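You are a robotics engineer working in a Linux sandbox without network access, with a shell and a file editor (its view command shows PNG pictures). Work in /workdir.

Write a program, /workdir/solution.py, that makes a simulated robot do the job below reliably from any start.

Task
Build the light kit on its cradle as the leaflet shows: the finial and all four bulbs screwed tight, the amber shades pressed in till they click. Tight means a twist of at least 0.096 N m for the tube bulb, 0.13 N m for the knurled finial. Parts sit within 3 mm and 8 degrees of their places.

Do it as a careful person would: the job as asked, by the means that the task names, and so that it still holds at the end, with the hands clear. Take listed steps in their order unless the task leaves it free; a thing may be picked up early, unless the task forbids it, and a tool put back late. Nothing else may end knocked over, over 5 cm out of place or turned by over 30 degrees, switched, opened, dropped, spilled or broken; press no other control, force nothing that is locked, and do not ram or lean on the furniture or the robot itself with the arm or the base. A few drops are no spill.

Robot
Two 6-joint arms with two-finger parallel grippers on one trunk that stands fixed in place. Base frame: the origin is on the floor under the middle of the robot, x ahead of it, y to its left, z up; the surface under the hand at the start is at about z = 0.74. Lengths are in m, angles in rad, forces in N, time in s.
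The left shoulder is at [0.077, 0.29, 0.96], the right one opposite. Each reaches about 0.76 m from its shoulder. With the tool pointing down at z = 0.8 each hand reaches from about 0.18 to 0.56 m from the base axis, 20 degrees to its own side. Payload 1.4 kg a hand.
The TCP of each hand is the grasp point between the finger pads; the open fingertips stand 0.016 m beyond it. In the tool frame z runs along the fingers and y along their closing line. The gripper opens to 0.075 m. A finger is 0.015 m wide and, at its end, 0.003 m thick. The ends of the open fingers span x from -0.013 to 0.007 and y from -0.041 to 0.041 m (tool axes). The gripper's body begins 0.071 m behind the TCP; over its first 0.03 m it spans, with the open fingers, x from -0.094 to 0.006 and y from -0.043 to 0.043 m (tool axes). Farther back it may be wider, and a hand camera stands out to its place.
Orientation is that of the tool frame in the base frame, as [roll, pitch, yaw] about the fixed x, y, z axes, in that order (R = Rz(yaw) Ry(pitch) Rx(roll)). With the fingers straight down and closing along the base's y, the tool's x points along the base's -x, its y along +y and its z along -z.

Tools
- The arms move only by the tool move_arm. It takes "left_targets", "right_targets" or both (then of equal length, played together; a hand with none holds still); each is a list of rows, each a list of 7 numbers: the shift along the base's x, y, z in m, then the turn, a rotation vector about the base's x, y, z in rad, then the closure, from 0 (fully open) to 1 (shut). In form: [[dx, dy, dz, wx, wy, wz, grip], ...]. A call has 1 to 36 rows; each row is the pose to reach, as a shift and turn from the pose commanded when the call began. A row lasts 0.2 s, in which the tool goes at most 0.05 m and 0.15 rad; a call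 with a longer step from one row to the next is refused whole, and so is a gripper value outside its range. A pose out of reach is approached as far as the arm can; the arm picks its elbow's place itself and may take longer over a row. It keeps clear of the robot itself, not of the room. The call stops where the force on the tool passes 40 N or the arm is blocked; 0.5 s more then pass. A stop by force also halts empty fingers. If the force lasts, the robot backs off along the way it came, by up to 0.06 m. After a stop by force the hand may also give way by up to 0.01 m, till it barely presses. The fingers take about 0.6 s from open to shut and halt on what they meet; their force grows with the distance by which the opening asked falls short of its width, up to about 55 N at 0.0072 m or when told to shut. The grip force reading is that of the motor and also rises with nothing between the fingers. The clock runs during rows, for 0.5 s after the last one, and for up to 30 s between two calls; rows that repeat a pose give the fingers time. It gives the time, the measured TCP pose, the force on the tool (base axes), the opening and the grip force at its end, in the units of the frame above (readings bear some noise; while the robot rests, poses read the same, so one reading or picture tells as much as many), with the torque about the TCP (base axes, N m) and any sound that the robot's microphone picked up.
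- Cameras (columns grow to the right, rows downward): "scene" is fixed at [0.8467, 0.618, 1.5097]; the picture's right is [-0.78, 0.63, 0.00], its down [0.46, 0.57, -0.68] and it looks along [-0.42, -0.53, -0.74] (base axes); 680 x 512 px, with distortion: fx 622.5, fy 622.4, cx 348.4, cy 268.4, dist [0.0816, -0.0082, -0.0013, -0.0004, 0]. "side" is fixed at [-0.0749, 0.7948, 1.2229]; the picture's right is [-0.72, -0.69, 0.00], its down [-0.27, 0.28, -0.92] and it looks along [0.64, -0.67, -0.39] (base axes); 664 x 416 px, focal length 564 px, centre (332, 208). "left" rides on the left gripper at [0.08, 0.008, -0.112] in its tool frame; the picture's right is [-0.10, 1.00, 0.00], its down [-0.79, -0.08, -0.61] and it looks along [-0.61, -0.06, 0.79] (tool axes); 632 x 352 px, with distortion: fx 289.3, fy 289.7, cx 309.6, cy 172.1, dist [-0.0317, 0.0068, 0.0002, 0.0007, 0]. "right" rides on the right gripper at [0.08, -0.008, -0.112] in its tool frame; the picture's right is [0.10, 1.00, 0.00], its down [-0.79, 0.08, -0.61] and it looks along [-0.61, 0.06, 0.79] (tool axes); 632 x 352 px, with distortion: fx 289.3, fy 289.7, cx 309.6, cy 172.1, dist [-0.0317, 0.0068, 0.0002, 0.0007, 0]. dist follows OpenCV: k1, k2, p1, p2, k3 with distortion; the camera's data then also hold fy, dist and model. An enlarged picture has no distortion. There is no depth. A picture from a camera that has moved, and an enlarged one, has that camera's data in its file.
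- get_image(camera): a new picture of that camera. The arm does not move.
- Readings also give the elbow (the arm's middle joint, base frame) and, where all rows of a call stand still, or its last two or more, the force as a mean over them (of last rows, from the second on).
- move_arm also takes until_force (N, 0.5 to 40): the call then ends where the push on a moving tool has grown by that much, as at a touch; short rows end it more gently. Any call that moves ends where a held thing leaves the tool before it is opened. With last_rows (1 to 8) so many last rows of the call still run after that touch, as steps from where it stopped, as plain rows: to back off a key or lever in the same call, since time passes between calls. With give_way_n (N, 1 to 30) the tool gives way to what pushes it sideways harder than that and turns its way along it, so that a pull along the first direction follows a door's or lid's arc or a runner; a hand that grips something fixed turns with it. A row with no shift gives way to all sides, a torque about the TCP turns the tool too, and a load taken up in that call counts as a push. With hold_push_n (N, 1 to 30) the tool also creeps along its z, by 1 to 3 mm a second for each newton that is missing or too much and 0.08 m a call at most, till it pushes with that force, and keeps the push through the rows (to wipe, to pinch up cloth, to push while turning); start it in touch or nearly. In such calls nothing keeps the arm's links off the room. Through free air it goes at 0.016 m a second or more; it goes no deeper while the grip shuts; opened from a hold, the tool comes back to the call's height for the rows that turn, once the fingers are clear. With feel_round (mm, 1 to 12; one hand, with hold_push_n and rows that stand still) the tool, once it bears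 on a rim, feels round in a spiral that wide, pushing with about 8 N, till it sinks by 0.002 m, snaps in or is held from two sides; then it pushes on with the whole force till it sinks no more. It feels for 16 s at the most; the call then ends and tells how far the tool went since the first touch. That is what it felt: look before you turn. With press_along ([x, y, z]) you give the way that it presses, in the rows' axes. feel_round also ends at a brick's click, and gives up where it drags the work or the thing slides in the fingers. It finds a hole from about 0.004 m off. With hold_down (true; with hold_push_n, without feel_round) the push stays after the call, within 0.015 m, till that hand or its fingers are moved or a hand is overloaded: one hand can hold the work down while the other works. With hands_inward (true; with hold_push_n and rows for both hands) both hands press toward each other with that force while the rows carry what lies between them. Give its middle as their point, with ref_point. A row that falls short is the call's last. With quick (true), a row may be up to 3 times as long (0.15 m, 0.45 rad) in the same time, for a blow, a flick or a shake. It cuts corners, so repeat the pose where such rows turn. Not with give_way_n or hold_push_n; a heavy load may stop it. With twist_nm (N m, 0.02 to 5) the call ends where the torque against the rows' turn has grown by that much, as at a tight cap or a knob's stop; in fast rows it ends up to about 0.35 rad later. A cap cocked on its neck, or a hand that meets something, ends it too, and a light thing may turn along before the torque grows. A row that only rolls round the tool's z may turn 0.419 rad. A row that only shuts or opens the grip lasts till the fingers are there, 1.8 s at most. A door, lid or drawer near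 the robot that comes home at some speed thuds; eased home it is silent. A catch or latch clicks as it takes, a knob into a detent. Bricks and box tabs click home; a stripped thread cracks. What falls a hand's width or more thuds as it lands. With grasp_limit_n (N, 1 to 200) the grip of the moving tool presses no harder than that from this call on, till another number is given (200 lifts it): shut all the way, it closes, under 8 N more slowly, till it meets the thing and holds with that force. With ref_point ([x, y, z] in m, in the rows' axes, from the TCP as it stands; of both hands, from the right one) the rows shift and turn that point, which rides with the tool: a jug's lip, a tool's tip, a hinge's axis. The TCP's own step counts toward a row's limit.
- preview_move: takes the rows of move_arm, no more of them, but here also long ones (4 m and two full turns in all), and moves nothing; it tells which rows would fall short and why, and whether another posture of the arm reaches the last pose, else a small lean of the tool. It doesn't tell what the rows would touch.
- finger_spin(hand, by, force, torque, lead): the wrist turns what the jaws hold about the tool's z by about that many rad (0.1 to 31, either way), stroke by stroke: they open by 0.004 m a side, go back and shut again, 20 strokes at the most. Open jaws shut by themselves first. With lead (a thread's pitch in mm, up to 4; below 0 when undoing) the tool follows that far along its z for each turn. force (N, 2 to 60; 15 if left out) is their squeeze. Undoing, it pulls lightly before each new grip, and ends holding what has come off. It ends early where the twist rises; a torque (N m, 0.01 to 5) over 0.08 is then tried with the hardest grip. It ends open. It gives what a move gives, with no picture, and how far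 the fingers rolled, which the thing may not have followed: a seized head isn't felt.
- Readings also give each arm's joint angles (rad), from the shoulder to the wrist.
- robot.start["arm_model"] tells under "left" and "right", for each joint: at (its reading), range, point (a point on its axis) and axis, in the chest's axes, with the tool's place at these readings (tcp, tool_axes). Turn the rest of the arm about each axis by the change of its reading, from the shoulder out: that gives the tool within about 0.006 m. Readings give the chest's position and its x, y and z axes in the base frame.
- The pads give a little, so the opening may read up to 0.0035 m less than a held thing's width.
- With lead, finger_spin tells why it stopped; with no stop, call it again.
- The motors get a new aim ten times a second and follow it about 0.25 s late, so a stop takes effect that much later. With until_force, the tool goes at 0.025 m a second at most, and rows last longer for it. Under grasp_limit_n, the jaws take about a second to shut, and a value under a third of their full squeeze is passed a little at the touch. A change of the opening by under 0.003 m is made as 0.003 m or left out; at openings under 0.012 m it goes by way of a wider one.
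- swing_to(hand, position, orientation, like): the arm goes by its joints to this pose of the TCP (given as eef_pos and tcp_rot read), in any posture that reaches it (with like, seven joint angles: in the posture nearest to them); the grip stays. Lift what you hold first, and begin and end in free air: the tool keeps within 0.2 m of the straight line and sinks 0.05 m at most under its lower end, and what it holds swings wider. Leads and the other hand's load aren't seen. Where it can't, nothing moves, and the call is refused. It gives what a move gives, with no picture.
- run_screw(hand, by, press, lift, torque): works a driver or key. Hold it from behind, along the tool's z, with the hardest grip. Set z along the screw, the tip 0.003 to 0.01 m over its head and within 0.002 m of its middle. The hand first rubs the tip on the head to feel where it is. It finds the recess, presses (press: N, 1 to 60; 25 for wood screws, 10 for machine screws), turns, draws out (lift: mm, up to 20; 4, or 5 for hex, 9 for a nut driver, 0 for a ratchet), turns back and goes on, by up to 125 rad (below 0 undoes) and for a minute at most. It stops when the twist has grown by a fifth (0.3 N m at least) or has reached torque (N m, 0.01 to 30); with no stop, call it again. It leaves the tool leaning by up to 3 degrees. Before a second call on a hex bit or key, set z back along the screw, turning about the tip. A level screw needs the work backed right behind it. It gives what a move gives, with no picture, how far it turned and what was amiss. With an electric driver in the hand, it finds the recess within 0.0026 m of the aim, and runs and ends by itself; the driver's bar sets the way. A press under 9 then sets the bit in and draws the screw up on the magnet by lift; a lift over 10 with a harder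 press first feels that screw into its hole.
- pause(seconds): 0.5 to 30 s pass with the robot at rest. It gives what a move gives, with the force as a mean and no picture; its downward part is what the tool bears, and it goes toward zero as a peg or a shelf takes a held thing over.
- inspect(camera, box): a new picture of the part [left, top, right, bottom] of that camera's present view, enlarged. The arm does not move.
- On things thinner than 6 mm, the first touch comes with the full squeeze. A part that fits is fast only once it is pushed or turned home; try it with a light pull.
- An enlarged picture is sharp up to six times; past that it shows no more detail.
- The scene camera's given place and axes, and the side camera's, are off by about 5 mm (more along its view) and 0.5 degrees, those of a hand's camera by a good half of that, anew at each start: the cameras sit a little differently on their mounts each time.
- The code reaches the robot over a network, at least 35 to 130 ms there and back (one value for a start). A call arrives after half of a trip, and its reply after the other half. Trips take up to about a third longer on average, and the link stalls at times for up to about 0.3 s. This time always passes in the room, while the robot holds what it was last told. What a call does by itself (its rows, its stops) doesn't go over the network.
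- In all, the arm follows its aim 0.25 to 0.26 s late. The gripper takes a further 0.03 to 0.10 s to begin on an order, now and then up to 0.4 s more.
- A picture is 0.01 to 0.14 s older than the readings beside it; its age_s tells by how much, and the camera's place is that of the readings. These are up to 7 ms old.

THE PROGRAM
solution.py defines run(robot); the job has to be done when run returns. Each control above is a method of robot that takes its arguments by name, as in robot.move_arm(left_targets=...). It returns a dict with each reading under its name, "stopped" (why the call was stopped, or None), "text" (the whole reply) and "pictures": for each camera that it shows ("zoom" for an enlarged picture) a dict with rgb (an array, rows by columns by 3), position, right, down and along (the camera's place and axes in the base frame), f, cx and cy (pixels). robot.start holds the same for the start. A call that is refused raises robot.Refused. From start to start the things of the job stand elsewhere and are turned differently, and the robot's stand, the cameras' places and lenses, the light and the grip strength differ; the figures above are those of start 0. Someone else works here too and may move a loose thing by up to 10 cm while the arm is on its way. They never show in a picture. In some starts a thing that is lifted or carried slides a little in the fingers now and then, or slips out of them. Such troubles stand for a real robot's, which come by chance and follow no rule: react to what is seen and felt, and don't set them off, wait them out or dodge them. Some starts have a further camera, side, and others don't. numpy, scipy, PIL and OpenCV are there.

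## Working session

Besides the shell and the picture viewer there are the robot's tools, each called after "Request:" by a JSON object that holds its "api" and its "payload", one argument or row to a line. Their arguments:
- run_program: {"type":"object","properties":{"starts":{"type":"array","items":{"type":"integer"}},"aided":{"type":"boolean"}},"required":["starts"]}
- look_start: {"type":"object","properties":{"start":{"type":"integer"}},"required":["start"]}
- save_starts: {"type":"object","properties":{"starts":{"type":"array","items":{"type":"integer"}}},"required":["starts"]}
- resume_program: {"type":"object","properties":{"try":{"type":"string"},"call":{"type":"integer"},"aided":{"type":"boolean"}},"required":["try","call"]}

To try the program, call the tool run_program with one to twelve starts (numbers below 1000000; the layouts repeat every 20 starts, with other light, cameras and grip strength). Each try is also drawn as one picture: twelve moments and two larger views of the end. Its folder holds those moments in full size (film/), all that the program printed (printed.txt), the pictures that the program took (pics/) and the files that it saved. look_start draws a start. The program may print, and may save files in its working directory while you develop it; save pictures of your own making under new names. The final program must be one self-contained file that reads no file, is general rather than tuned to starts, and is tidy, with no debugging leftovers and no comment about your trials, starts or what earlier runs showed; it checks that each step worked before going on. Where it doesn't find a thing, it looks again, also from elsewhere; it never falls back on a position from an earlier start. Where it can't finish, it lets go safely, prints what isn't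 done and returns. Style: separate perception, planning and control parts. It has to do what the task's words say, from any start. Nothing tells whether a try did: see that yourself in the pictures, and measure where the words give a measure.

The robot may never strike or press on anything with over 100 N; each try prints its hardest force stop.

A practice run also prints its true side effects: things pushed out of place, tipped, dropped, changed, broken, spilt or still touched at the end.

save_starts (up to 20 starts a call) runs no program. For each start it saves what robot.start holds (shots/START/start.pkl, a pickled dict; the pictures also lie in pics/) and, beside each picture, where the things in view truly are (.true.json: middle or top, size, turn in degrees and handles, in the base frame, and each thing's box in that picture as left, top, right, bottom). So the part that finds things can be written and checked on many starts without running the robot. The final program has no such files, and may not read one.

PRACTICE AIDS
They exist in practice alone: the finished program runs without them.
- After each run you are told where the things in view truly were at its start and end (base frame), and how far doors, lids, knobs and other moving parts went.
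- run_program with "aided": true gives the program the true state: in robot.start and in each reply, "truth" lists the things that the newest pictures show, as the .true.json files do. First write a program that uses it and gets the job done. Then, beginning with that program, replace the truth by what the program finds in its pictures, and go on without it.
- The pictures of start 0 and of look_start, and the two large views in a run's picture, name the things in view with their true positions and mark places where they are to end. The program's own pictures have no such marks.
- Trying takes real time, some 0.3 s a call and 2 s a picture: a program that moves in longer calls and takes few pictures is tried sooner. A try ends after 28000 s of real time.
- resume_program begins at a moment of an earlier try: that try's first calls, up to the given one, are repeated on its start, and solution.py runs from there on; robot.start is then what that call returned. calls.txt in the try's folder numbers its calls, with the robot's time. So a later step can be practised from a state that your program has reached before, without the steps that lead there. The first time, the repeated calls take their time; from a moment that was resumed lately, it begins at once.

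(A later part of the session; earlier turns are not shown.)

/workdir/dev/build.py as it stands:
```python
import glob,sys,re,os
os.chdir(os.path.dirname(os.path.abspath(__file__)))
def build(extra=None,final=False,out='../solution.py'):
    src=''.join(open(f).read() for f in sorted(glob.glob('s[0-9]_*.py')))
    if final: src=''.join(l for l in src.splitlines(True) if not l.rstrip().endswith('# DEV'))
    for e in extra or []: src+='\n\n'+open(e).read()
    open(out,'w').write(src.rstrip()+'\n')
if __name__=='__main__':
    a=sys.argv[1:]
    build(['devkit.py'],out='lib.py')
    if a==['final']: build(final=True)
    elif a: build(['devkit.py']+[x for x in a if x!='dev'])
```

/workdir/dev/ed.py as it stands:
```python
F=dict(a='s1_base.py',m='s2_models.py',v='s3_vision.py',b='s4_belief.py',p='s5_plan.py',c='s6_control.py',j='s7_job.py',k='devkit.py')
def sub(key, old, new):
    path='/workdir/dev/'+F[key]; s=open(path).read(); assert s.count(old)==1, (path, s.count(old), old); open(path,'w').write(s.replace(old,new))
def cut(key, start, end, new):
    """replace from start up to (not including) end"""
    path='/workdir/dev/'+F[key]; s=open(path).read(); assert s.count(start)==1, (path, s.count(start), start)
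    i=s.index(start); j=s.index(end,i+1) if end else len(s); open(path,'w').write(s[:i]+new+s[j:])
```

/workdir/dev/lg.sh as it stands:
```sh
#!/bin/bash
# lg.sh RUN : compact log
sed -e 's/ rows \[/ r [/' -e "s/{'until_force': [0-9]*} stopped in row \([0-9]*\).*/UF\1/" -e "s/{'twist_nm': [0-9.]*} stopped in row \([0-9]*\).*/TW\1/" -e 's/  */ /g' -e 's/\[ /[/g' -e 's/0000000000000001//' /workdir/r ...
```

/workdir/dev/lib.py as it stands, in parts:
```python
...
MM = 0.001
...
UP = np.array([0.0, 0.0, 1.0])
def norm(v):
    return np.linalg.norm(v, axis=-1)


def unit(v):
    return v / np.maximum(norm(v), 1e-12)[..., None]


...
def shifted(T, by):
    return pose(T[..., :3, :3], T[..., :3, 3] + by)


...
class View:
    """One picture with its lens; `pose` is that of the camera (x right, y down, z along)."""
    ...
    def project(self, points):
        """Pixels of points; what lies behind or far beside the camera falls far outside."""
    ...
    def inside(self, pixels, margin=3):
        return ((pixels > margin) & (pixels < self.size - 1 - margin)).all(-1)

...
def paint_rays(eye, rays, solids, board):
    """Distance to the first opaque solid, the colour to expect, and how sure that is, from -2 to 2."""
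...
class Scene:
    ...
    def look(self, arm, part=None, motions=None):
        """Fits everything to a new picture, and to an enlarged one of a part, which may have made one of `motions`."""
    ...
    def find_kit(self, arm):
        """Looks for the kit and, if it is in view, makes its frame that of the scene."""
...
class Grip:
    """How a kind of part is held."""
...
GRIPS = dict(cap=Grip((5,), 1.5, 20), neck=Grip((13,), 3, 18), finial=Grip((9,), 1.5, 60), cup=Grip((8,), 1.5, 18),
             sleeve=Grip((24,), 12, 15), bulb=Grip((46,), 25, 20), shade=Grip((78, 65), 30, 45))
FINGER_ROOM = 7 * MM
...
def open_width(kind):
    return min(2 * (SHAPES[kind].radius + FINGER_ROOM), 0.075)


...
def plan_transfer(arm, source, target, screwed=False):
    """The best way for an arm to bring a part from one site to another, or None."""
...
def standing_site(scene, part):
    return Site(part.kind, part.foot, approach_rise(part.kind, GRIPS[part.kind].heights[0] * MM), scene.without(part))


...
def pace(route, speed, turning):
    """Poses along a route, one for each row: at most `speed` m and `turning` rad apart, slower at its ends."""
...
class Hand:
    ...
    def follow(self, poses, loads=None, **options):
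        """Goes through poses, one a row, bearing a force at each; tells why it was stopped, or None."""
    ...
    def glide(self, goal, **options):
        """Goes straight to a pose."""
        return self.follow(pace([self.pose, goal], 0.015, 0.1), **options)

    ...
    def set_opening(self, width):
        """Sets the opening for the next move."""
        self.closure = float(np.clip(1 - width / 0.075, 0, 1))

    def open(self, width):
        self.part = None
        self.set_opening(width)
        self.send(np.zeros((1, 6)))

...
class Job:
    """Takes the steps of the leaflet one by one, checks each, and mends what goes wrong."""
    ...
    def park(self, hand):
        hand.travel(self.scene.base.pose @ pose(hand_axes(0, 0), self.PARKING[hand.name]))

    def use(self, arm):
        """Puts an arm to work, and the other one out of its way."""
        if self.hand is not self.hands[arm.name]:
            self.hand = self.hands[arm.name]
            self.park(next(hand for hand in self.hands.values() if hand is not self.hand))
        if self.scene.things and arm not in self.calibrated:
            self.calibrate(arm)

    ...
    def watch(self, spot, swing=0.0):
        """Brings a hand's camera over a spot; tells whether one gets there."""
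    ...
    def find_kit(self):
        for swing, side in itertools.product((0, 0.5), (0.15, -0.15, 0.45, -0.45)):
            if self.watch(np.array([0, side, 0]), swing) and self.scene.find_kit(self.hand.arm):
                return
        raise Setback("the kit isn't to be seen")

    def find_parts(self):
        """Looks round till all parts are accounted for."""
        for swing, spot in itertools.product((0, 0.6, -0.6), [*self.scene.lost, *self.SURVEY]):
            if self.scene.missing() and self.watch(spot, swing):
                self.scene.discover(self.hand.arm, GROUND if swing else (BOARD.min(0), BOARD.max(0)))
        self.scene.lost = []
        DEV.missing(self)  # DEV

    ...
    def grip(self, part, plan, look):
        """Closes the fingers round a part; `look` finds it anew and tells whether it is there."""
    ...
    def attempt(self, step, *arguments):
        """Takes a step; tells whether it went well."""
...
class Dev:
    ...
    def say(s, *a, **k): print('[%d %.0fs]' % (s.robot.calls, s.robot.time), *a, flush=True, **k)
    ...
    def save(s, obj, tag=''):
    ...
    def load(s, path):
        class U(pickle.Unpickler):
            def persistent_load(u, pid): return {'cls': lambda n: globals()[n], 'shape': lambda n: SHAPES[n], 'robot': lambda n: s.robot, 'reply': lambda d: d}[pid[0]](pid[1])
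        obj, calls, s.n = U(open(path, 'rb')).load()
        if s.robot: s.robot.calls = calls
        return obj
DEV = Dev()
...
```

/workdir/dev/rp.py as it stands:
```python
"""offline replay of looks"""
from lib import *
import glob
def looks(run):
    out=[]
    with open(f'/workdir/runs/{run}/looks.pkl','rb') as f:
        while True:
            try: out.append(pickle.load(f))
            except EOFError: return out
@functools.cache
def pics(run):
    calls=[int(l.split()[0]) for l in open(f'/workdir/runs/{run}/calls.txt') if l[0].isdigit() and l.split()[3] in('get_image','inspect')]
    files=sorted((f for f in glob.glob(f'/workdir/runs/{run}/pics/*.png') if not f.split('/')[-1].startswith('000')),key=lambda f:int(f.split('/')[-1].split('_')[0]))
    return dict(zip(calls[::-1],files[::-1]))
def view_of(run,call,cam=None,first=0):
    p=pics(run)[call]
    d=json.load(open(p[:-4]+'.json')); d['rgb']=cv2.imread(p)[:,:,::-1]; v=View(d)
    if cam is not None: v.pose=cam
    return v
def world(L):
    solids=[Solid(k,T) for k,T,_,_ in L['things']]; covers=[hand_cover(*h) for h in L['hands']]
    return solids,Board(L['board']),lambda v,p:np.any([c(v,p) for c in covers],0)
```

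```bash
cd /workdir/dev; python3 - <<'E'
from ed import *
sub('p','sleeve=Grip((24,), 12, 15)','sleeve=Grip((24,), 16, 15)')
E
cat > cfg.py <<'E'
def work(self):
    rng=np.random.default_rng(int(os.getcwd().split('_start')[-1]))
    self.find_kit(); self.find_parts(); sc=self.scene
    chosen=[]
    for kind,n in (('shade',1),('finial',1),('bulb',2),('sleeve',2),('neck',1),('cap',1),('cup',1)):
        ps=[t for t in sc.things if t.kind==kind]; chosen+=[ps[i] for i in rng.permutation(len(ps))[:n]]
    for part in chosen:
        try:
            site=standing_site(sc,part)
            plans=[p for a in sc.arms.values() if (p:=plan_transfer(a,site,site))]
            plan=min(plans,key=lambda p:p.cost+(p.arm is not self.hand.arm)); self.use(plan.arm); self.setbacks=1
            self.grip(part,plan,sc.look_at_standing); hand=self.hand
            h=rng.uniform(.02,.11); start=hand.pose
            way=unit(-part.foot*(1,1,0))*max(0,h-.06)*1.5
            rows=pace([start,shifted(start,UP*min(h,.06)),shifted(start,UP*h+way)],.03,.1)
            hand.follow(rows[:-1]) if len(rows)>1 else None
            hand.set_opening(open_width(part.kind)); hand.follow(np.array([rows[-1],shifted(rows[-1],UP*.02+unit(way)*.02)]))
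            DEV.say('DROP',part.kind,(part.foot*1000).round(),round(h*1000))
            sc.things.remove(part); hand.glide(shifted(hand.pose,UP*.05))
        except Setback as e:
            print('Setback',e); self.attempt(self.recover)
    DEV.save(self)
    for spot in self.SURVEY:
        if self.watch(spot): sc.look(self.hand.arm); DEV.say('survey',DEV.n)
    for hand in self.hands.values(): self.park(hand)
    DEV.save(self)
    self.robot.get_image(camera='scene'); self.robot.pause(seconds=10); self.robot.get_image(camera='scene')
Job.work=work
E
python3 build.py dev cfg.py
```

```text
(no output)
```

Request:
{"api": "run_program", "payload": {
  "starts": [0,2,4,5,6,9]
}}

```text
start 0: the program ran to its end; ended at 205 s after 187 calls; force stops 0; side effects: none; picture: runs/024_start0/film.png
truly, at the start (base frame, m): shade cup middle [0.593, -0.02, 0.755], turned -90.0 degrees; socket sleeve middle [0.413, 0.47, 0.766], turned -90.0 degrees; shade cup middle [0.593, -0.11, 0.755], turned -90.0 degrees; socket sleeve middle [0.413, 0.412, 0.766], turned -90.0 degrees; shade cup middle [0.503, -0.02, 0.755], turned -90.0 degrees; socket sleeve middle [0.413, 0.354, 0.766], turned -90.0 degrees; shade cup middle [0.503, -0.11, 0.755], turned -90.0 degrees; socket sleeve middle [0.413, 0.296, 0.766], turned -90.0 degrees; center cap middle [0.383, 0.16, 0.756], turned -90.0 degrees; finial neck middle [0.383, 0.228, 0.76], turned -90.0 degrees; tube bulb middle [0.413, 0.035, 0.79], turned 90.0 degrees; amber shade middle [0.593, 0.43, 0.799], turned 90.0 degrees; tube bulb middle [0.413, -0.028, 0.79], turned 90.0 degrees; amber shade middle [0.593, 0.335, 0.799], turned 90.0 degrees; tube bulb middle [0.413, -0.091, 0.79], turned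 90.0 degrees; amber shade middle [0.498, 0.43, 0.799], turned 90.0 degrees
truly, at the end (base frame, m): shade cup middle [0.571, 0.021, 0.755], turned -91.0 degrees; socket sleeve middle [0.413, 0.47, 0.766], turned -90.0 degrees; shade cup middle [0.593, -0.11, 0.755], turned -90.0 degrees; socket sleeve middle [0.413, 0.412, 0.766], turned -90.0 degrees; shade cup middle [0.506, -0.024, 0.755], turned -91.0 degrees; socket sleeve middle [0.413, 0.354, 0.766], turned -90.0 degrees; shade cup middle [0.503, -0.11, 0.755], turned -90.0 degrees; socket sleeve middle [0.471, 0.303, 0.762], turned 43.0 degrees; center cap middle [0.378, 0.164, 0.756], turned -90.0 degrees; finial neck middle [0.409, 0.217, 0.76], turned -89.0 degrees; tube bulb middle [0.479, 0.04, 0.765], turned -31.0 degrees; amber shade middle [0.593, 0.43, 0.799], turned 90.0 degrees; tube bulb middle [0.413, -0.028, 0.79], turned 90.0 degrees; amber shade middle [0.585, 0.333, 0.799], turned 90.0 degrees; tube bulb middle [0.413, -0.091, 0.79], turned 90.0 degrees; amber shade middle [0.498, 0.43, 0.799], turned 90.0 degrees
187 calls 205 s; 0 done; [184 194s] checkpoint

start 2: the program ran to its end; ended at 215 s after 191 calls; force stops 0; side effects: none; picture: runs/024_start2/film.png
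truly, at the start (base frame, m): shade cup middle [0.593, -0.02, 0.755], turned -90.0 degrees; socket sleeve middle [0.413, 0.47, 0.766], turned -90.0 degrees; shade cup middle [0.593, -0.11, 0.755], turned -90.0 degrees; socket sleeve middle [0.413, 0.412, 0.766], turned -90.0 degrees; shade cup middle [0.503, -0.02, 0.755], turned -90.0 degrees; socket sleeve middle [0.413, 0.354, 0.766], turned -90.0 degrees; shade cup middle [0.503, -0.11, 0.755], turned -90.0 degrees; socket sleeve middle [0.413, 0.296, 0.766], turned -90.0 degrees; center cap middle [0.383, 0.16, 0.756], turned -90.0 degrees; finial neck middle [0.383, 0.228, 0.76], turned -90.0 degrees; tube bulb middle [0.413, 0.035, 0.79], turned 90.0 degrees; amber shade middle [0.593, 0.43, 0.799], turned 90.0 degrees; tube bulb middle [0.413, -0.028, 0.79], turned 90.0 degrees; amber shade middle [0.593, 0.335, 0.799], turned 90.0 degrees; tube bulb middle [0.413, -0.091, 0.79], turned 90.0 degrees; amber shade middle [0.498, 0.43, 0.799], turned 90.0 degrees
truly, at the end (base frame, m): shade cup middle [0.589, -0.018, 0.755], turned -90.0 degrees; socket sleeve middle [0.413, 0.47, 0.766], turned -90.0 degrees; shade cup middle [0.593, -0.11, 0.755], turned -90.0 degrees; socket sleeve middle [0.414, 0.411, 0.766], turned -93.0 degrees; shade cup middle [0.503, -0.02, 0.755], turned -90.0 degrees; socket sleeve middle [0.413, 0.354, 0.766], turned -90.0 degrees; shade cup middle [0.503, -0.11, 0.755], turned -90.0 degrees; socket sleeve middle [0.412, 0.294, 0.766], turned -96.0 degrees; center cap middle [0.4, 0.159, 0.756], turned -90.0 degrees; finial neck middle [0.353, 0.215, 0.758], turned 86.0 degrees; tube bulb middle [0.413, 0.035, 0.79], turned 90.0 degrees; amber shade middle [0.584, 0.427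, 0.799], turned 90.0 degrees; tube bulb middle [0.444, 0.007, 0.765], turned -70.0 degrees; amber shade middle [0.593, 0.335, 0.799], turned 90.0 degrees; tube bulb middle [0.413, -0.091, 0.79], turned 90.0 degrees; amber shade middle [0.498, 0.43, 0.799], turned 90.0 degrees
191 calls 215 s; 0 done; [188 205s] checkpoint

start 4: the program ran to its end; ended at 219 s after 206 calls; force stops 0; side effects: none; picture: runs/024_start4/film.png
truly, at the start (base frame, m): shade cup middle [0.593, -0.02, 0.755], turned -90.0 degrees; socket sleeve middle [0.413, 0.47, 0.766], turned -90.0 degrees; shade cup middle [0.593, -0.11, 0.755], turned -90.0 degrees; socket sleeve middle [0.413, 0.412, 0.766], turned -90.0 degrees; shade cup middle [0.503, -0.02, 0.755], turned -90.0 degrees; socket sleeve middle [0.413, 0.354, 0.766], turned -90.0 degrees; shade cup middle [0.503, -0.11, 0.755], turned -90.0 degrees; socket sleeve middle [0.413, 0.296, 0.766], turned -90.0 degrees; center cap middle [0.383, 0.16, 0.756], turned -90.0 degrees; finial neck middle [0.383, 0.228, 0.76], turned -90.0 degrees; tube bulb middle [0.413, 0.035, 0.79], turned 90.0 degrees; amber shade middle [0.593, 0.43, 0.799], turned 90.0 degrees; tube bulb middle [0.413, -0.028, 0.79], turned 90.0 degrees; amber shade middle [0.593, 0.335, 0.799], turned 90.0 degrees; tube bulb middle [0.413, -0.091, 0.79], turned 90.0 degrees; amber shade middle [0.498, 0.43, 0.799], turned 90.0 degrees
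truly, at the end (base frame, m): shade cup middle [0.593, -0.02, 0.755], turned -90.0 degrees; socket sleeve middle [0.413, 0.47, 0.766], turned -90.0 degrees; shade cup middle [0.575, -0.058, 0.764], turned -89.0 degrees; socket sleeve middle [0.413, 0.412, 0.766], turned -90.0 degrees; shade cup middle [0.503, -0.02, 0.755], turned -90.0 degrees; socket sleeve middle [0.44, 0.315, 0.766], turned -89.0 degrees; shade cup middle [0.503, -0.11, 0.755], turned -90.0 degrees; socket sleeve middle [0.414, 0.296, 0.766], turned -88.0 degrees; center cap middle [0.381, 0.162, 0.756], turned -90.0 degrees; finial neck middle [0.439, 0.203, 0.76], turned -90.0 degrees; tube bulb middle [0.413, 0.035, 0.79], turned 90.0 degrees; amber shade middle [0.622, 0.502, 0.778], turned -179.0 degrees; tube bulb middle [0.413, -0.028, 0.79], turned 90.0 degrees; amber shade middle [0.593, 0.335, 0.799], turned 90.0 degrees; tube bulb middle [0.376, -0.083, 0.769], turned 71.0 degrees; amber shade middle [0.498, 0.43, 0.799], turned 90.0 degrees
206 calls 219 s; 0 done; [203 209s] checkpoint

start 5: the program ran to its end; ended at 210 s after 185 calls; force stops 0; side effects: none; picture: runs/024_start5/film.png
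truly, at the start (base frame, m): shade cup middle [0.593, -0.02, 0.755], turned -90.0 degrees; socket sleeve middle [0.413, 0.47, 0.766], turned -90.0 degrees; shade cup middle [0.593, -0.11, 0.755], turned -90.0 degrees; socket sleeve middle [0.413, 0.412, 0.766], turned -90.0 degrees; shade cup middle [0.503, -0.02, 0.755], turned -90.0 degrees; socket sleeve middle [0.413, 0.354, 0.766], turned -90.0 degrees; shade cup middle [0.503, -0.11, 0.755], turned -90.0 degrees; socket sleeve middle [0.413, 0.296, 0.766], turned -90.0 degrees; center cap middle [0.383, 0.16, 0.756], turned -90.0 degrees; finial neck middle [0.383, 0.228, 0.76], turned -90.0 degrees; tube bulb middle [0.413, 0.035, 0.79], turned 90.0 degrees; amber shade middle [0.593, 0.43, 0.799], turned 90.0 degrees; tube bulb middle [0.413, -0.028, 0.79], turned 90.0 degrees; amber shade middle [0.593, 0.335, 0.799], turned 90.0 degrees; tube bulb middle [0.413, -0.091, 0.79], turned 90.0 degrees; amber shade middle [0.498, 0.43, 0.799], turned 90.0 degrees
truly, at the end (base frame, m): shade cup middle [0.593, -0.02, 0.755], turned -90.0 degrees; socket sleeve middle [0.415, 0.471, 0.766], turned -98.0 degrees; shade cup middle [0.593, -0.11, 0.755], turned -90.0 degrees; socket sleeve middle [0.413, 0.412, 0.766], turned -90.0 degrees; shade cup middle [0.508, 0.026, 0.755], turned -88.0 degrees; socket sleeve middle [0.413, 0.353, 0.766], turned -93.0 degrees; shade cup middle [0.503, -0.11, 0.755], turned -90.0 degrees; socket sleeve middle [0.413, 0.296, 0.766], turned -90.0 degrees; center cap middle [0.429, 0.159, 0.756], turned -90.0 degrees; finial neck middle [0.438, 0.202, 0.76], turned -90.0 degrees; tube bulb middle [0.413, 0.035, 0.79], turned 90.0 degrees; amber shade middle [0.588,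 0.429, 0.799], turned 90.0 degrees; tube bulb middle [0.518, 0.084, 0.765], turned -116.0 degrees; amber shade middle [0.593, 0.335, 0.799], turned 90.0 degrees; tube bulb middle [0.448, -0.044, 0.765], turned 177.0 degrees; amber shade middle [0.498, 0.43, 0.799], turned 90.0 degrees
185 calls 210 s; 0 done; [182 199s] checkpoint

start 6: the program ran to its end; ended at 224 s after 207 calls; force stops 0; side effects: none; picture: runs/024_start6/film.png
truly, at the start (base frame, m): shade cup middle [0.593, -0.02, 0.755], turned -90.0 degrees; socket sleeve middle [0.413, 0.47, 0.766], turned -90.0 degrees; shade cup middle [0.593, -0.11, 0.755], turned -90.0 degrees; socket sleeve middle [0.413, 0.412, 0.766], turned -90.0 degrees; shade cup middle [0.503, -0.02, 0.755], turned -90.0 degrees; socket sleeve middle [0.413, 0.354, 0.766], turned -90.0 degrees; shade cup middle [0.503, -0.11, 0.755], turned -90.0 degrees; socket sleeve middle [0.413, 0.296, 0.766], turned -90.0 degrees; center cap middle [0.383, 0.16, 0.756], turned -90.0 degrees; finial neck middle [0.383, 0.228, 0.76], turned -90.0 degrees; tube bulb middle [0.413, 0.035, 0.79], turned 90.0 degrees; amber shade middle [0.593, 0.43, 0.799], turned 90.0 degrees; tube bulb middle [0.413, -0.028, 0.79], turned 90.0 degrees; amber shade middle [0.593, 0.335, 0.799], turned 90.0 degrees; tube bulb middle [0.413, -0.091, 0.79], turned 90.0 degrees; amber shade middle [0.498, 0.43, 0.799], turned 90.0 degrees
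truly, at the end (base frame, m): shade cup middle [0.593, -0.02, 0.755], turned -90.0 degrees; socket sleeve middle [0.412, 0.471, 0.766], turned -90.0 degrees; shade cup middle [0.579, -0.081, 0.755], turned -90.0 degrees; socket sleeve middle [0.423, 0.377, 0.766], turned -82.0 degrees; shade cup middle [0.503, -0.02, 0.755], turned -90.0 degrees; socket sleeve middle [0.412, 0.354, 0.766], turned -88.0 degrees; shade cup middle [0.503, -0.11, 0.755], turned -90.0 degrees; socket sleeve middle [0.413, 0.296, 0.766], turned -90.0 degrees; center cap middle [0.422, 0.159, 0.756], turned -90.0 degrees; finial neck middle [0.438, 0.202, 0.76], turned -87.0 degrees; tube bulb middle [0.413, 0.035, 0.79], turned 90.0 degrees; amber shade middle [0.593, 0.43, 0.799], turned 90.0 degrees; tube bulb middle [0.413, -0.028, 0.79], turned 90.0 degrees; amber shade middle [0.593, 0.335, 0.799], turned 90.0 degrees; tube bulb middle [0.413, -0.09, 0.79], turned 90.0 degrees; amber shade middle [0.498, 0.43, 0.799], turned 90.0 degrees
207 calls 224 s; 0 done; [204 213s] checkpoint

start 9: the program ran to its end; ended at 230 s after 209 calls; force stops 0; side effects: none; picture: runs/024_start9/film.png
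truly, at the start (base frame, m): shade cup middle [0.593, -0.02, 0.755], turned -90.0 degrees; socket sleeve middle [0.413, 0.47, 0.766], turned -90.0 degrees; shade cup middle [0.593, -0.11, 0.755], turned -90.0 degrees; socket sleeve middle [0.413, 0.412, 0.766], turned -90.0 degrees; shade cup middle [0.503, -0.02, 0.755], turned -90.0 degrees; socket sleeve middle [0.413, 0.354, 0.766], turned -90.0 degrees; shade cup middle [0.503, -0.11, 0.755], turned -90.0 degrees; socket sleeve middle [0.413, 0.296, 0.766], turned -90.0 degrees; center cap middle [0.383, 0.16, 0.756], turned -90.0 degrees; finial neck middle [0.383, 0.228, 0.76], turned -90.0 degrees; tube bulb middle [0.413, 0.035, 0.79], turned 90.0 degrees; amber shade middle [0.593, 0.43, 0.799], turned 90.0 degrees; tube bulb middle [0.413, -0.028, 0.79], turned 90.0 degrees; amber shade middle [0.593, 0.335, 0.799], turned 90.0 degrees; tube bulb middle [0.413, -0.091, 0.79], turned 90.0 degrees; amber shade middle [0.498, 0.43, 0.799], turned 90.0 degrees
truly, at the end (base frame, m): shade cup middle [0.593, -0.02, 0.755], turned -90.0 degrees; socket sleeve middle [0.414, 0.471, 0.766], turned -92.0 degrees; shade cup middle [0.571, -0.057, 0.764], turned -86.0 degrees; socket sleeve middle [0.414, 0.412, 0.766], turned -92.0 degrees; shade cup middle [0.503, -0.02, 0.755], turned -90.0 degrees; socket sleeve middle [0.413, 0.354, 0.766], turned -90.0 degrees; shade cup middle [0.503, -0.11, 0.755], turned -90.0 degrees; socket sleeve middle [0.413, 0.296, 0.766], turned -90.0 degrees; center cap middle [0.423, 0.157, 0.756], turned -90.0 degrees; finial neck middle [0.383, 0.228, 0.76], turned -90.0 degrees; tube bulb middle [0.413, 0.035, 0.79], turned 90.0 degrees; amber shade middle [0.571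, 0.395, 0.799], turned 85.0 degrees; tube bulb middle [0.413, -0.028, 0.79], turned 90.0 degrees; amber shade middle [0.593, 0.335, 0.799], turned 90.0 degrees; tube bulb middle [0.413, -0.091, 0.79], turned 90.0 degrees; amber shade middle [0.498, 0.43, 0.799], turned 90.0 degrees
209 calls 229 s; 0 done; [206 219s] checkpoint
```

```bash
cd /workdir; python3 - <<'E'
import cv2,numpy as np,glob
ims=[]
for s in (0,2,4,5,6,9):
    f=sorted(glob.glob(f'runs/024_start{s}/pics/*scene.png'))[-1]; ims.append(cv2.imread(f))
h=min(i.shape[0] for i in ims); w=min(i.shape[1] for i in ims)
ims=[cv2.resize(i,(680,512)) for i in ims]
cv2.imwrite('tmp/a.png',np.vstack([np.hstack(ims[:3]),np.hstack(ims[3:])]))
E
grep -h DROP runs/024_start{0,2,4,5,6,9}/log.txt | awk '{printf "%s ",$4" "$NF} NR%9==0{print ""}'
```

```text
shade 69 finial 104 bulb 93 bulb 20 sleeve 97 sleeve 23 neck 86 cap 36 cup 98 
shade 37 finial 25 bulb 45 bulb 79 sleeve 71 sleeve 34 neck 59 cap 80 cup 58 
shade 98 finial 69 bulb 101 bulb 63 sleeve 59 sleeve 91 neck 109 cap 53 cup 107 
shade 24 finial 24 bulb 110 bulb 79 sleeve 41 sleeve 59 neck 108 cap 101 cup 96 
shade 50 finial 81 bulb 31 bulb 25 sleeve 97 sleeve 21 neck 108 cap 94 cup 91 
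shade 97 finial 103 bulb 22 bulb 59 sleeve 64 sleeve 26 neck 21 cap 95 cup 108 
```

View /workdir/tmp/a.png

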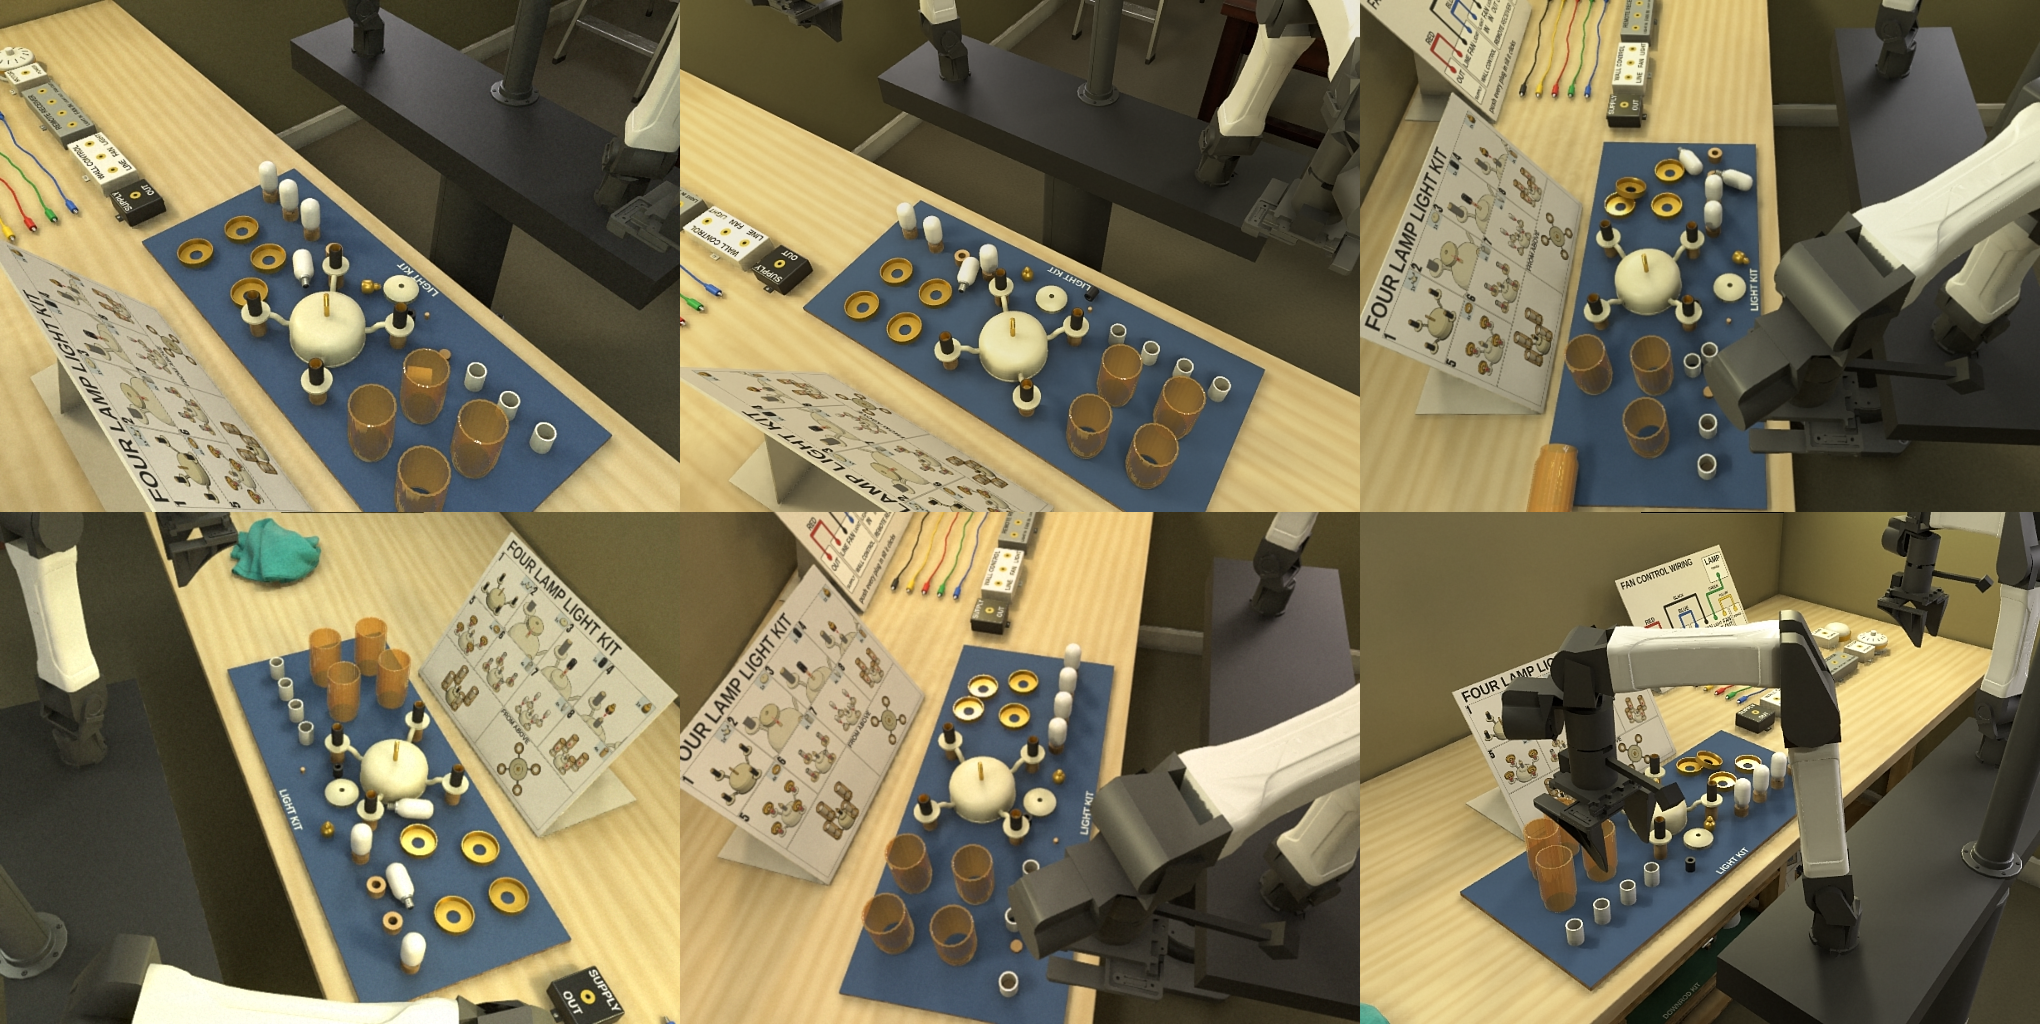

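```bash
cd /workdir/runs
for f in 02[0-3]_*/log.txt; do n=$(grep -c ' line ' $f); echo "$f carries~$(grep -c 'held #' $f) $(grep 'left the tool' $f | sed -e 's/.* \([0-9]*\) rows \[\([^]]*\)\].* w \([0-9.]*\) .*stopped in row \([0-9]*\).*/| OUT row \4of\1 at \2 w\3/' | tr -s ' ' | tr '\n' ' ') $(grep JUMP $f | awk '{print "| J",$4,$5,$6,$7,$8,$9}' | tr '\n' ' ')" | cut -c1-420; done; grep -l "left the tool" 0*/printed.txt
```

```text
020_start12/log.txt carries~0  | J cap 0.51>0.31 [-3. 0. 0. 0. | J finial 0.10>0.03 [ 5.71 -0.45 -4.74 | J finial -0.06>-0.13 [ 0. 0. 23. 
020_start14/log.txt carries~0  | J cap -0.08>-0.11 [ 1. -8. 0. 
020_start15/log.txt carries~0  | J finial 0.00>-0.04 [ -7.2 2.69 -12.01 | J finial -0.02>-0.07 [ 6.95 -2.55 7.39 | J finial -0.00>-0.07 [ -2.82 1.3 3.75 | J finial 0.11>-0.00 [ 0.53 1.59 4.85 | J finial 0.19>-0.04 [ 2.9 11.02 -21.54 | J finial 0.09>0.00 [ 0. 0. -5. | J finial 0.05>-0.04 [ 0. 0. -8. 
020_start16/log.txt carries~0  | J finial 0.13>0.05 [ 0. 0. -5.5 
021_start12/log.txt carries~1  
021_start15/log.txt carries~1  
021_start17/log.txt carries~3  | J finial 0.17>-0.06 [ 2. 7.12 -5.42 
022_start15/log.txt carries~9 | OUT row 5of5 at -147.07 2.14 55.72 w37.0 | OUT row 1of3 at 61.42 -184.87 52.79 w33.6  | J cup 0.15>-0.00 [ 2. -8. 0. | J cup 0.51>0.37 [ 0.02 0.01 -2. | J cup 0.23>0.02 [ -0.47 -0.21 -29. | J cup 0.38>0.28 [ 0. -2. 0. | J cup 0.28>0.20 [0. 3. 0. 0. 
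022_start17/log.txt carries~8  | J cup 0.11>0.07 [0. 0. 2.5 0. 
022_start18/log.txt carries~9 | OUT row 5of9 at -128.41 -12.15 117.29 w38.6  | J cup 0.22>0.16 [ -0.7 -0.22 -1.41 | J cup 0.24>0.17 [ -0.7 -0.25 -1.38 | J cup 0.18>0.03 [ 3. -7. 0. 
023_start1/log.txt carries~20 | OUT row 6of14 at -33.16 126.95 230.27 w0.0  | J sleeve 0.24>0.14 [0. 0. 2. 0. | J bulb 0.28>0.16 [ 0.67 3.45 -4.07 | J bulb 0.16>0.09 [ 1.16 -4.5 -2.74 
023_start15/log.txt carries~19  | J sleeve 0.17>0.01 [ 2.25 -0.42 -4.73 | J bulb 0.27>0.17 [ 0.65 3.64 -3.76 | J bulb 0.14>0.07 [ 0.87 5.37 -3.63 | J bulb 0.17>0.12 [ 1.26 -4.86 -2.95 | J shade 0.28>0.19 [ 0.05 -0.04 -3. | J shade 0.30>0.25 [-0.02 0.01 -3. 0. | J shade 0.30>0.24 [-0.05 -0. -3. 0. 
023_start17/log.txt carries~21 | OUT row 5of16 at 68.17 230.1 210.47 w26.8  | J bulb 0.12>0.03 [ -0.02 0.21 -14. | J bulb 0.14>0.07 [ 0.78 -2.99 -1.84 | J shade 0.12>0.08 [ 0. 0. 22.5 
023_start18/log.txt carries~11 | OUT row 5of5 at 62.97 -279.18 52.95 w25.9 | OUT row 5of5 at 62.49 -187.53 49.91 w25.1  | J cup 0.30>0.00 [-2. -7. 0. 0. | J cup 0.37>0.27 [-2. -2. 0. 0. 
023_start19/log.txt carries~20  | J bulb 0.21>0.13 [ 0.31 1.63 -1.94 | J bulb 0.11>0.04 [ 0.56 3.25 -2.91 | J bulb 0.13>0.07 [ 1.19 -4.67 -2.76 | J bulb 0.16>0.10 [-0.86 3.17 -2.82 67.52 | J shade 0.32>0.16 [4. 0. 0. 0. 
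023_start7/log.txt carries~11  | J cup 0.37>0.20 [-1. -3. 0. 0. | J cup 0.28>0.19 [ 0. -2. 0. | J cup 0.23>0.17 [2. 0. 0. 0. | J cup 0.25>0.20 [ 0. 0. -3. | J cup 0.18>0.11 [-0.04 0.01 -3. 0. | J cup 0.24>0.14 [-0. 0. -3. 0. 
009_start0/printed.txt
016_start1/printed.txt
```

```bash
cd /workdir; for s in 1 15 19; do echo == $s; dev/lg.sh 023_start$s | awk '/PLAN far right shade/{p=1} p' | grep -e PLAN -e over -e down -e press -e Setb -e snap | sed -e 's/^\[[0-9]* [0-9]*s\] //' -e 's/ shade//' -e 's/#[0-9]* //' -e 's/tilt //' -e 's/ sup / /' -e 's/ F \[.*heard/ /' | grep -v -e ' 15[0-9]\.[0-9]*\]' -e '^l [0-9]* r.*UF' | tr '\n' ';' | sed 's/;PLAN/\nPLAN/g'; echo; done
```

```text
== 1
PLAN far right left [70. 271.] c1.35 0.078 [45. -30. -20. -50. -20.];down [76.5 -74. 75. ] [-0.6 0.1] 0.78;over [74.3 -73.7 64. ] [0.1 0. ] 0.83;down [75. -74. 50.6] [-0.3 0.1] 0.83
PLAN far right left [75. -74.] c0.81 0.078 [40. -20. -20. -65. -20.];press 24.0;l 24 r [75.01 -74.21 126.1 ] : snap;pressed [74.6 -74.1 49.3] [-0.4 0.2] 0.61
PLAN far left left [-25. 270.] c0.90 0.078 [40. 15. -25. -45. -20.];down [74.8 74.3 72.3] [-0.2 0.1] 0.73;over [73.6 74.3 63.3] [0.1 0.1] 0.72;down [75. 75.5 49.9] [-0.1 0.1] 0.72
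PLAN far left left [75. 74.] c0.59 0.078 [35. -20. -20. -65. 50.];press 24.0;l 24 r [74.42 74.48 124.74] : snap;pressed [75. 74.1 49.4] [-0.4 0.2] 0.74
PLAN near right left [-25. 175.] c0.22 0.078 [20. 5. -30. -95. 35.];Setback: the left the fingers
PLAN near right left [-35. 149.] c0.24 0.078 [20. 15. -30. -95. 35.];down [-74.6 -75.1 70. ] [0.1 0. ] 0.76;over [-74.7 -74.9 61.8] [-0. 0.1] 0.64;down [-74.2 -74.6 49.7] [-0.3 0.2] 0.64
PLAN near right left [-74. -74.] c0.10 0.078 [15. -30. -30. -140. 80.];press 24.0;l 24 r [-73.93 -74.41 124.4 ] : snap;pressed [-73.6 -74.1 48.7] [0.2 -0. ] 0.77
PLAN near left left [70. 175.] c0.61 0.078 [35. -20. -10. -90. 65.];down [-74.7 73. 71.9] [-0.4 0.3] 0.64;over [-75.2 74.1 63.1] [0.2 0. ] 0.61;down [-73.5 74.7 50.2] [0.2 0. ] 0.61
PLAN near left left [-74. 75.] c0.01 0.078 [5. -10. -10. -125. 105.];press 24.0;l 24 r [-73.77 74.72 124.15] : snap;pressed [-74.6 74.6 48.6] [0.2 -0.1] 0.74;
== 15
PLAN far right left [-25. 270.] c1.15 0.078 [50. 10. -20. -60. -20.];over [75.1 -73.6 151. ] [-0.1 -0.2] 0.68;down [72.8 -73.9 72.2] [-0.1 0. ] 0.68;over [74.5 -73.2 62.7] [0.1 -0.1] 0.74;down [74.4 -74. 49.7] [-0.2 0. ] 0.74
PLAN far right left [74. -74.] c0.93 0.078 [45. -20. -20. -70. -20.];press 24.0;l 24 r [75.53 -73.36 127.48] : snap;pressed [73.9 -74.1 49.9] [0.7 -0.3] 0.73
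PLAN far left left [70. 270.] c0.94 0.078 [45. 15. -20. -50. -20.];down [73.5 74.6 69.3] [0.1 0. ] 0.73;over [73.9 74.2 64.2] [0.3 -0. ] 0.55;down [81.2 73.6 62.2] [-1.8 0.2] 0.55;over [74. 75.2 62.7] [0.1 -0.1] 0.54;down [79.4 73.9 61.7] [-1.1 0. ] 0.54;over [74.7 74.6 64.8] [0.2 0. ] 0.48;down [83.3 73. 60. ] [-2. 0.4] 0.48;over [73.4 74.1 63.9] [0.2 0. ] 0.86;down [75.6 74.5 50.1] [-0.2 -0.1] 0.86
PLAN far left left [75. 74.] c0.59 0.078 [35. -20. -20. -60. 50.];press 24.0;l 24 r [74.33 72.73 127.01] : snap;pressed [75.1 74.4 49.3] [-0.3 0.2] 0.58
PLAN near right left [-25. 175.] c0.29 0.078 [25. 5. -30. -95. 40.];down [-73.5 -75.1 72.6] [0.1 0.1] 0.67;over [-75. -73.6 66.7] [-0. -0.3] 0.63;down [-72.7 -73.4 50.7] [-0.5 0.1] 0.63
PLAN near right left [-74. -74.] c0.10 0.078 [15. -30. -30. -140. 80.];press 24.0;l 24 r [-72.86 -74.17 126.94] : snap;pressed [-73.7 -74.3 48.2] [0.2 -0.1] 0.80
PLAN near left left [70. 175.] c0.57 0.078 [35. -5. -10. -90. 65.];over [-75.4 74.5 148.6] [0.3 -0.1] 0.66;down [-73.3 74.7 71.7] [-0.2 0.1] 0.66;over [-75.4 74.6 62.5] [0.3 -0. ] 0.68;down [-72.4 73.7 50.3] [-0.2 0.1] 0.68
PLAN near left left [-74. 74.] c0.01 0.078 [5. -10. -10. -130. 100.];press 24.0;l 24 r [-74.32 74.5 123.52] : snap;pressed [-74.2 74.5 48.7] [0.2 0. ] 0.77;
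== 19
PLAN far right left [70. 270.] c1.30 0.078 [45. -30. -25. -55. -20.];over [74.4 -74.6 151. ] [-0. -0.] 0.83;down [74.2 -75.7 70.8] [-0. 0.1] 0.83;over [73.9 -75.1 63.3] [-0. 0.1] 0.76;down [75.3 -74.2 49.6] [0. -0.] 0.76
PLAN far right left [74. -75.] c0.76 0.078 [40. -25. -20. -70. -20.];press 24.0;l 24 r [74.77 -74.17 125.71] : snap;pressed [74.6 -74.5 49. ] [-0.4 0.2] 0.61
PLAN far left left [-25. 270.] c0.81 0.078 [40. 15. -25. -50. -20.];down [75.3 74.6 68.7] [0. 0.2] 0.69;over [74.2 74.5 62.2] [0.1 -0.1] 0.71;down [82.5 74.6 58.4] [-2. 0.4] 0.71;over [73.5 72.9 64.6] [0.1 0.3] 0.83;down [79.2 72.6 58.5] [-1. 0.5] 0.83;over [74.2 74.7 65.5] [-0.1 0. ] 0.83;down [78.7 73.9 58.3] [-1.1 0.2] 0.83;over [74.4 73.6 63.6] [-0.1 -0.1] 0.81;down [78.4 73.8 57.9] [-1.4 0.2] 0.81;over [74.8 74.9 64.9] [-0.1 0. ] 0.82;down [74.7 73.8 57.8] [-0.1 0.2] 0.82;Setback: the doesn't go down onto the far left shade;over [-25.2 269.7 3.1] [0. 0.] 0.86;down [-21.8 272. 2.6] [-0.6 -0.4] 0.86
PLAN far left left [-25. 270.] c0.81 0.078 [40. 15. -25. -50. -20.];down [75.9 74.7 73.8] [-0.2 0. ] 0.70;over [73.4 74.1 61.6] [0.1 0.1] 0.70;down [75.2 73.2 49.7] [-0.2 0.1] 0.70
PLAN far left left [75. 74.] c0.59 0.078 [35. -20. -20. -70. -15.];press 24.0;l 24 r [75.49 73.36 128.12] : snap;pressed [74.7 74.3 49.5] [-0.2 0.1] 0.54
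PLAN near right left [-25. 175.] c0.18 0.078 [20. 5. -30. -100. 40.];down [-73.8 -74.2 70.1] [0. 0.2] 0.75;over [-74.4 -74.5 62.3] [-0.1 -0. ] 0.64;down [-73.9 -74.4 48.7] [-0.1 -0. ] 0.64
PLAN near right left [-74. -74.] c0.10 0.078 [15. -30. -30. -140. 80.];press 24.0;l 24 r [-76.2 -74.43 125.96] : snap;pressed [-74.5 -74.2 48. ] [0.1 -0. ] 0.76
PLAN near left left [70. 175.] c0.61 0.078 [35. -20. -10. -90. 65.];over [-75.2 74. 149.1] [0.1 -0. ] 0.73;down [-75.8 74.8 73. ] [0.3 -0. ] 0.73;over [-75.4 74.2 63.8] [0.3 -0.1] 0.64;down [-73.2 74.3 49.4] [-0.1 -0.1] 0.64
PLAN near left left [-74. 74.] c0.00 0.078 [0. -10. -10. -130. 105.];press 24.0;l 24 r [-74.58 74.38 125.55] : snap;pressed [-74.1 74.4 48.4] [0.5 0. ] 0.83;
```

```bash
cd /workdir/dev; cat > t.py <<'E'
from rp import *
run='023_start15'; Ls=looks(run); out=[]
for name,spot in (('sleeve',(-110,136,0)),('sleeve',(-110,194,0)),('neck',(-140,68,0)),('finial',(-140,-68,0))):
    spot=np.array(spot)*MM; c=[]
    for L in Ls:
        solids,board,hid=world(L)
        if any(norm((s.foot-spot)[:2])<.02 for s in solids) or L['n']<60: continue
        for call in L['calls']:
            d=json.load(open(pics(run)[call][:-4]+'.json')); 
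            d['rgb']=np.zeros((352,632,3)); v=View(d); v.pose=L['cam']
            if v.inside(v.project(spot),40) and not hid(v,spot[None])[0] and not np.isfinite(paint_rays(v.eye,unit(spot-v.eye)[None],solids,board)[0][0]):
                c.append((v.f[0]/norm(spot-v.eye)*(1.3-abs(unit(spot-v.eye)[2])),call,L))
    _,call,L=max(c,key=lambda x:x[0]); v=view_of(run,call,L['cam']); u=v.project(spot); k=v.f[0]/norm(spot-v.eye); h=int(k*.022); s=300/(2*h)
    im=cv2.resize(cv2.getRectSubPix(v.rgb,(2*h,2*h),tuple(u.tolist())),(300,300),interpolation=cv2.INTER_CUBIC).clip(0,255).astype(np.uint8)
    r=.0095 if name=='sleeve' else .004
    for z,col in ((0,(255,0,0)),(.005,(0,255,0)),(.01,(255,255,255))):
        a=np.arange(24)*np.pi/12
        for p in (v.project(spot+np.c_[r*np.cos(a),r*np.sin(a),z+0*a])-u)*s+150: cv2.circle(im,tuple(p.round().astype(int).tolist()),1,col,-1)
    out.append(im)
cv2.imwrite('../tmp/a.png',np.hstack(out)[:,:,::-1])
E
python3 t.py
```

```text
Traceback (most recent call last):
  File "/workdir/dev/t.py", line 13, in <module>
    _,call,L=max(c,key=lambda x:x[0]); v=view_of(run,call,L['cam']); u=v.project(spot); k=v.f[0]/norm(spot-v.eye); h=int(k*.022); s=300/(2*h)
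             ~~~^^^^^^^^^^^^^^^^^^^^^
ValueError: max() iterable argument is empty
```

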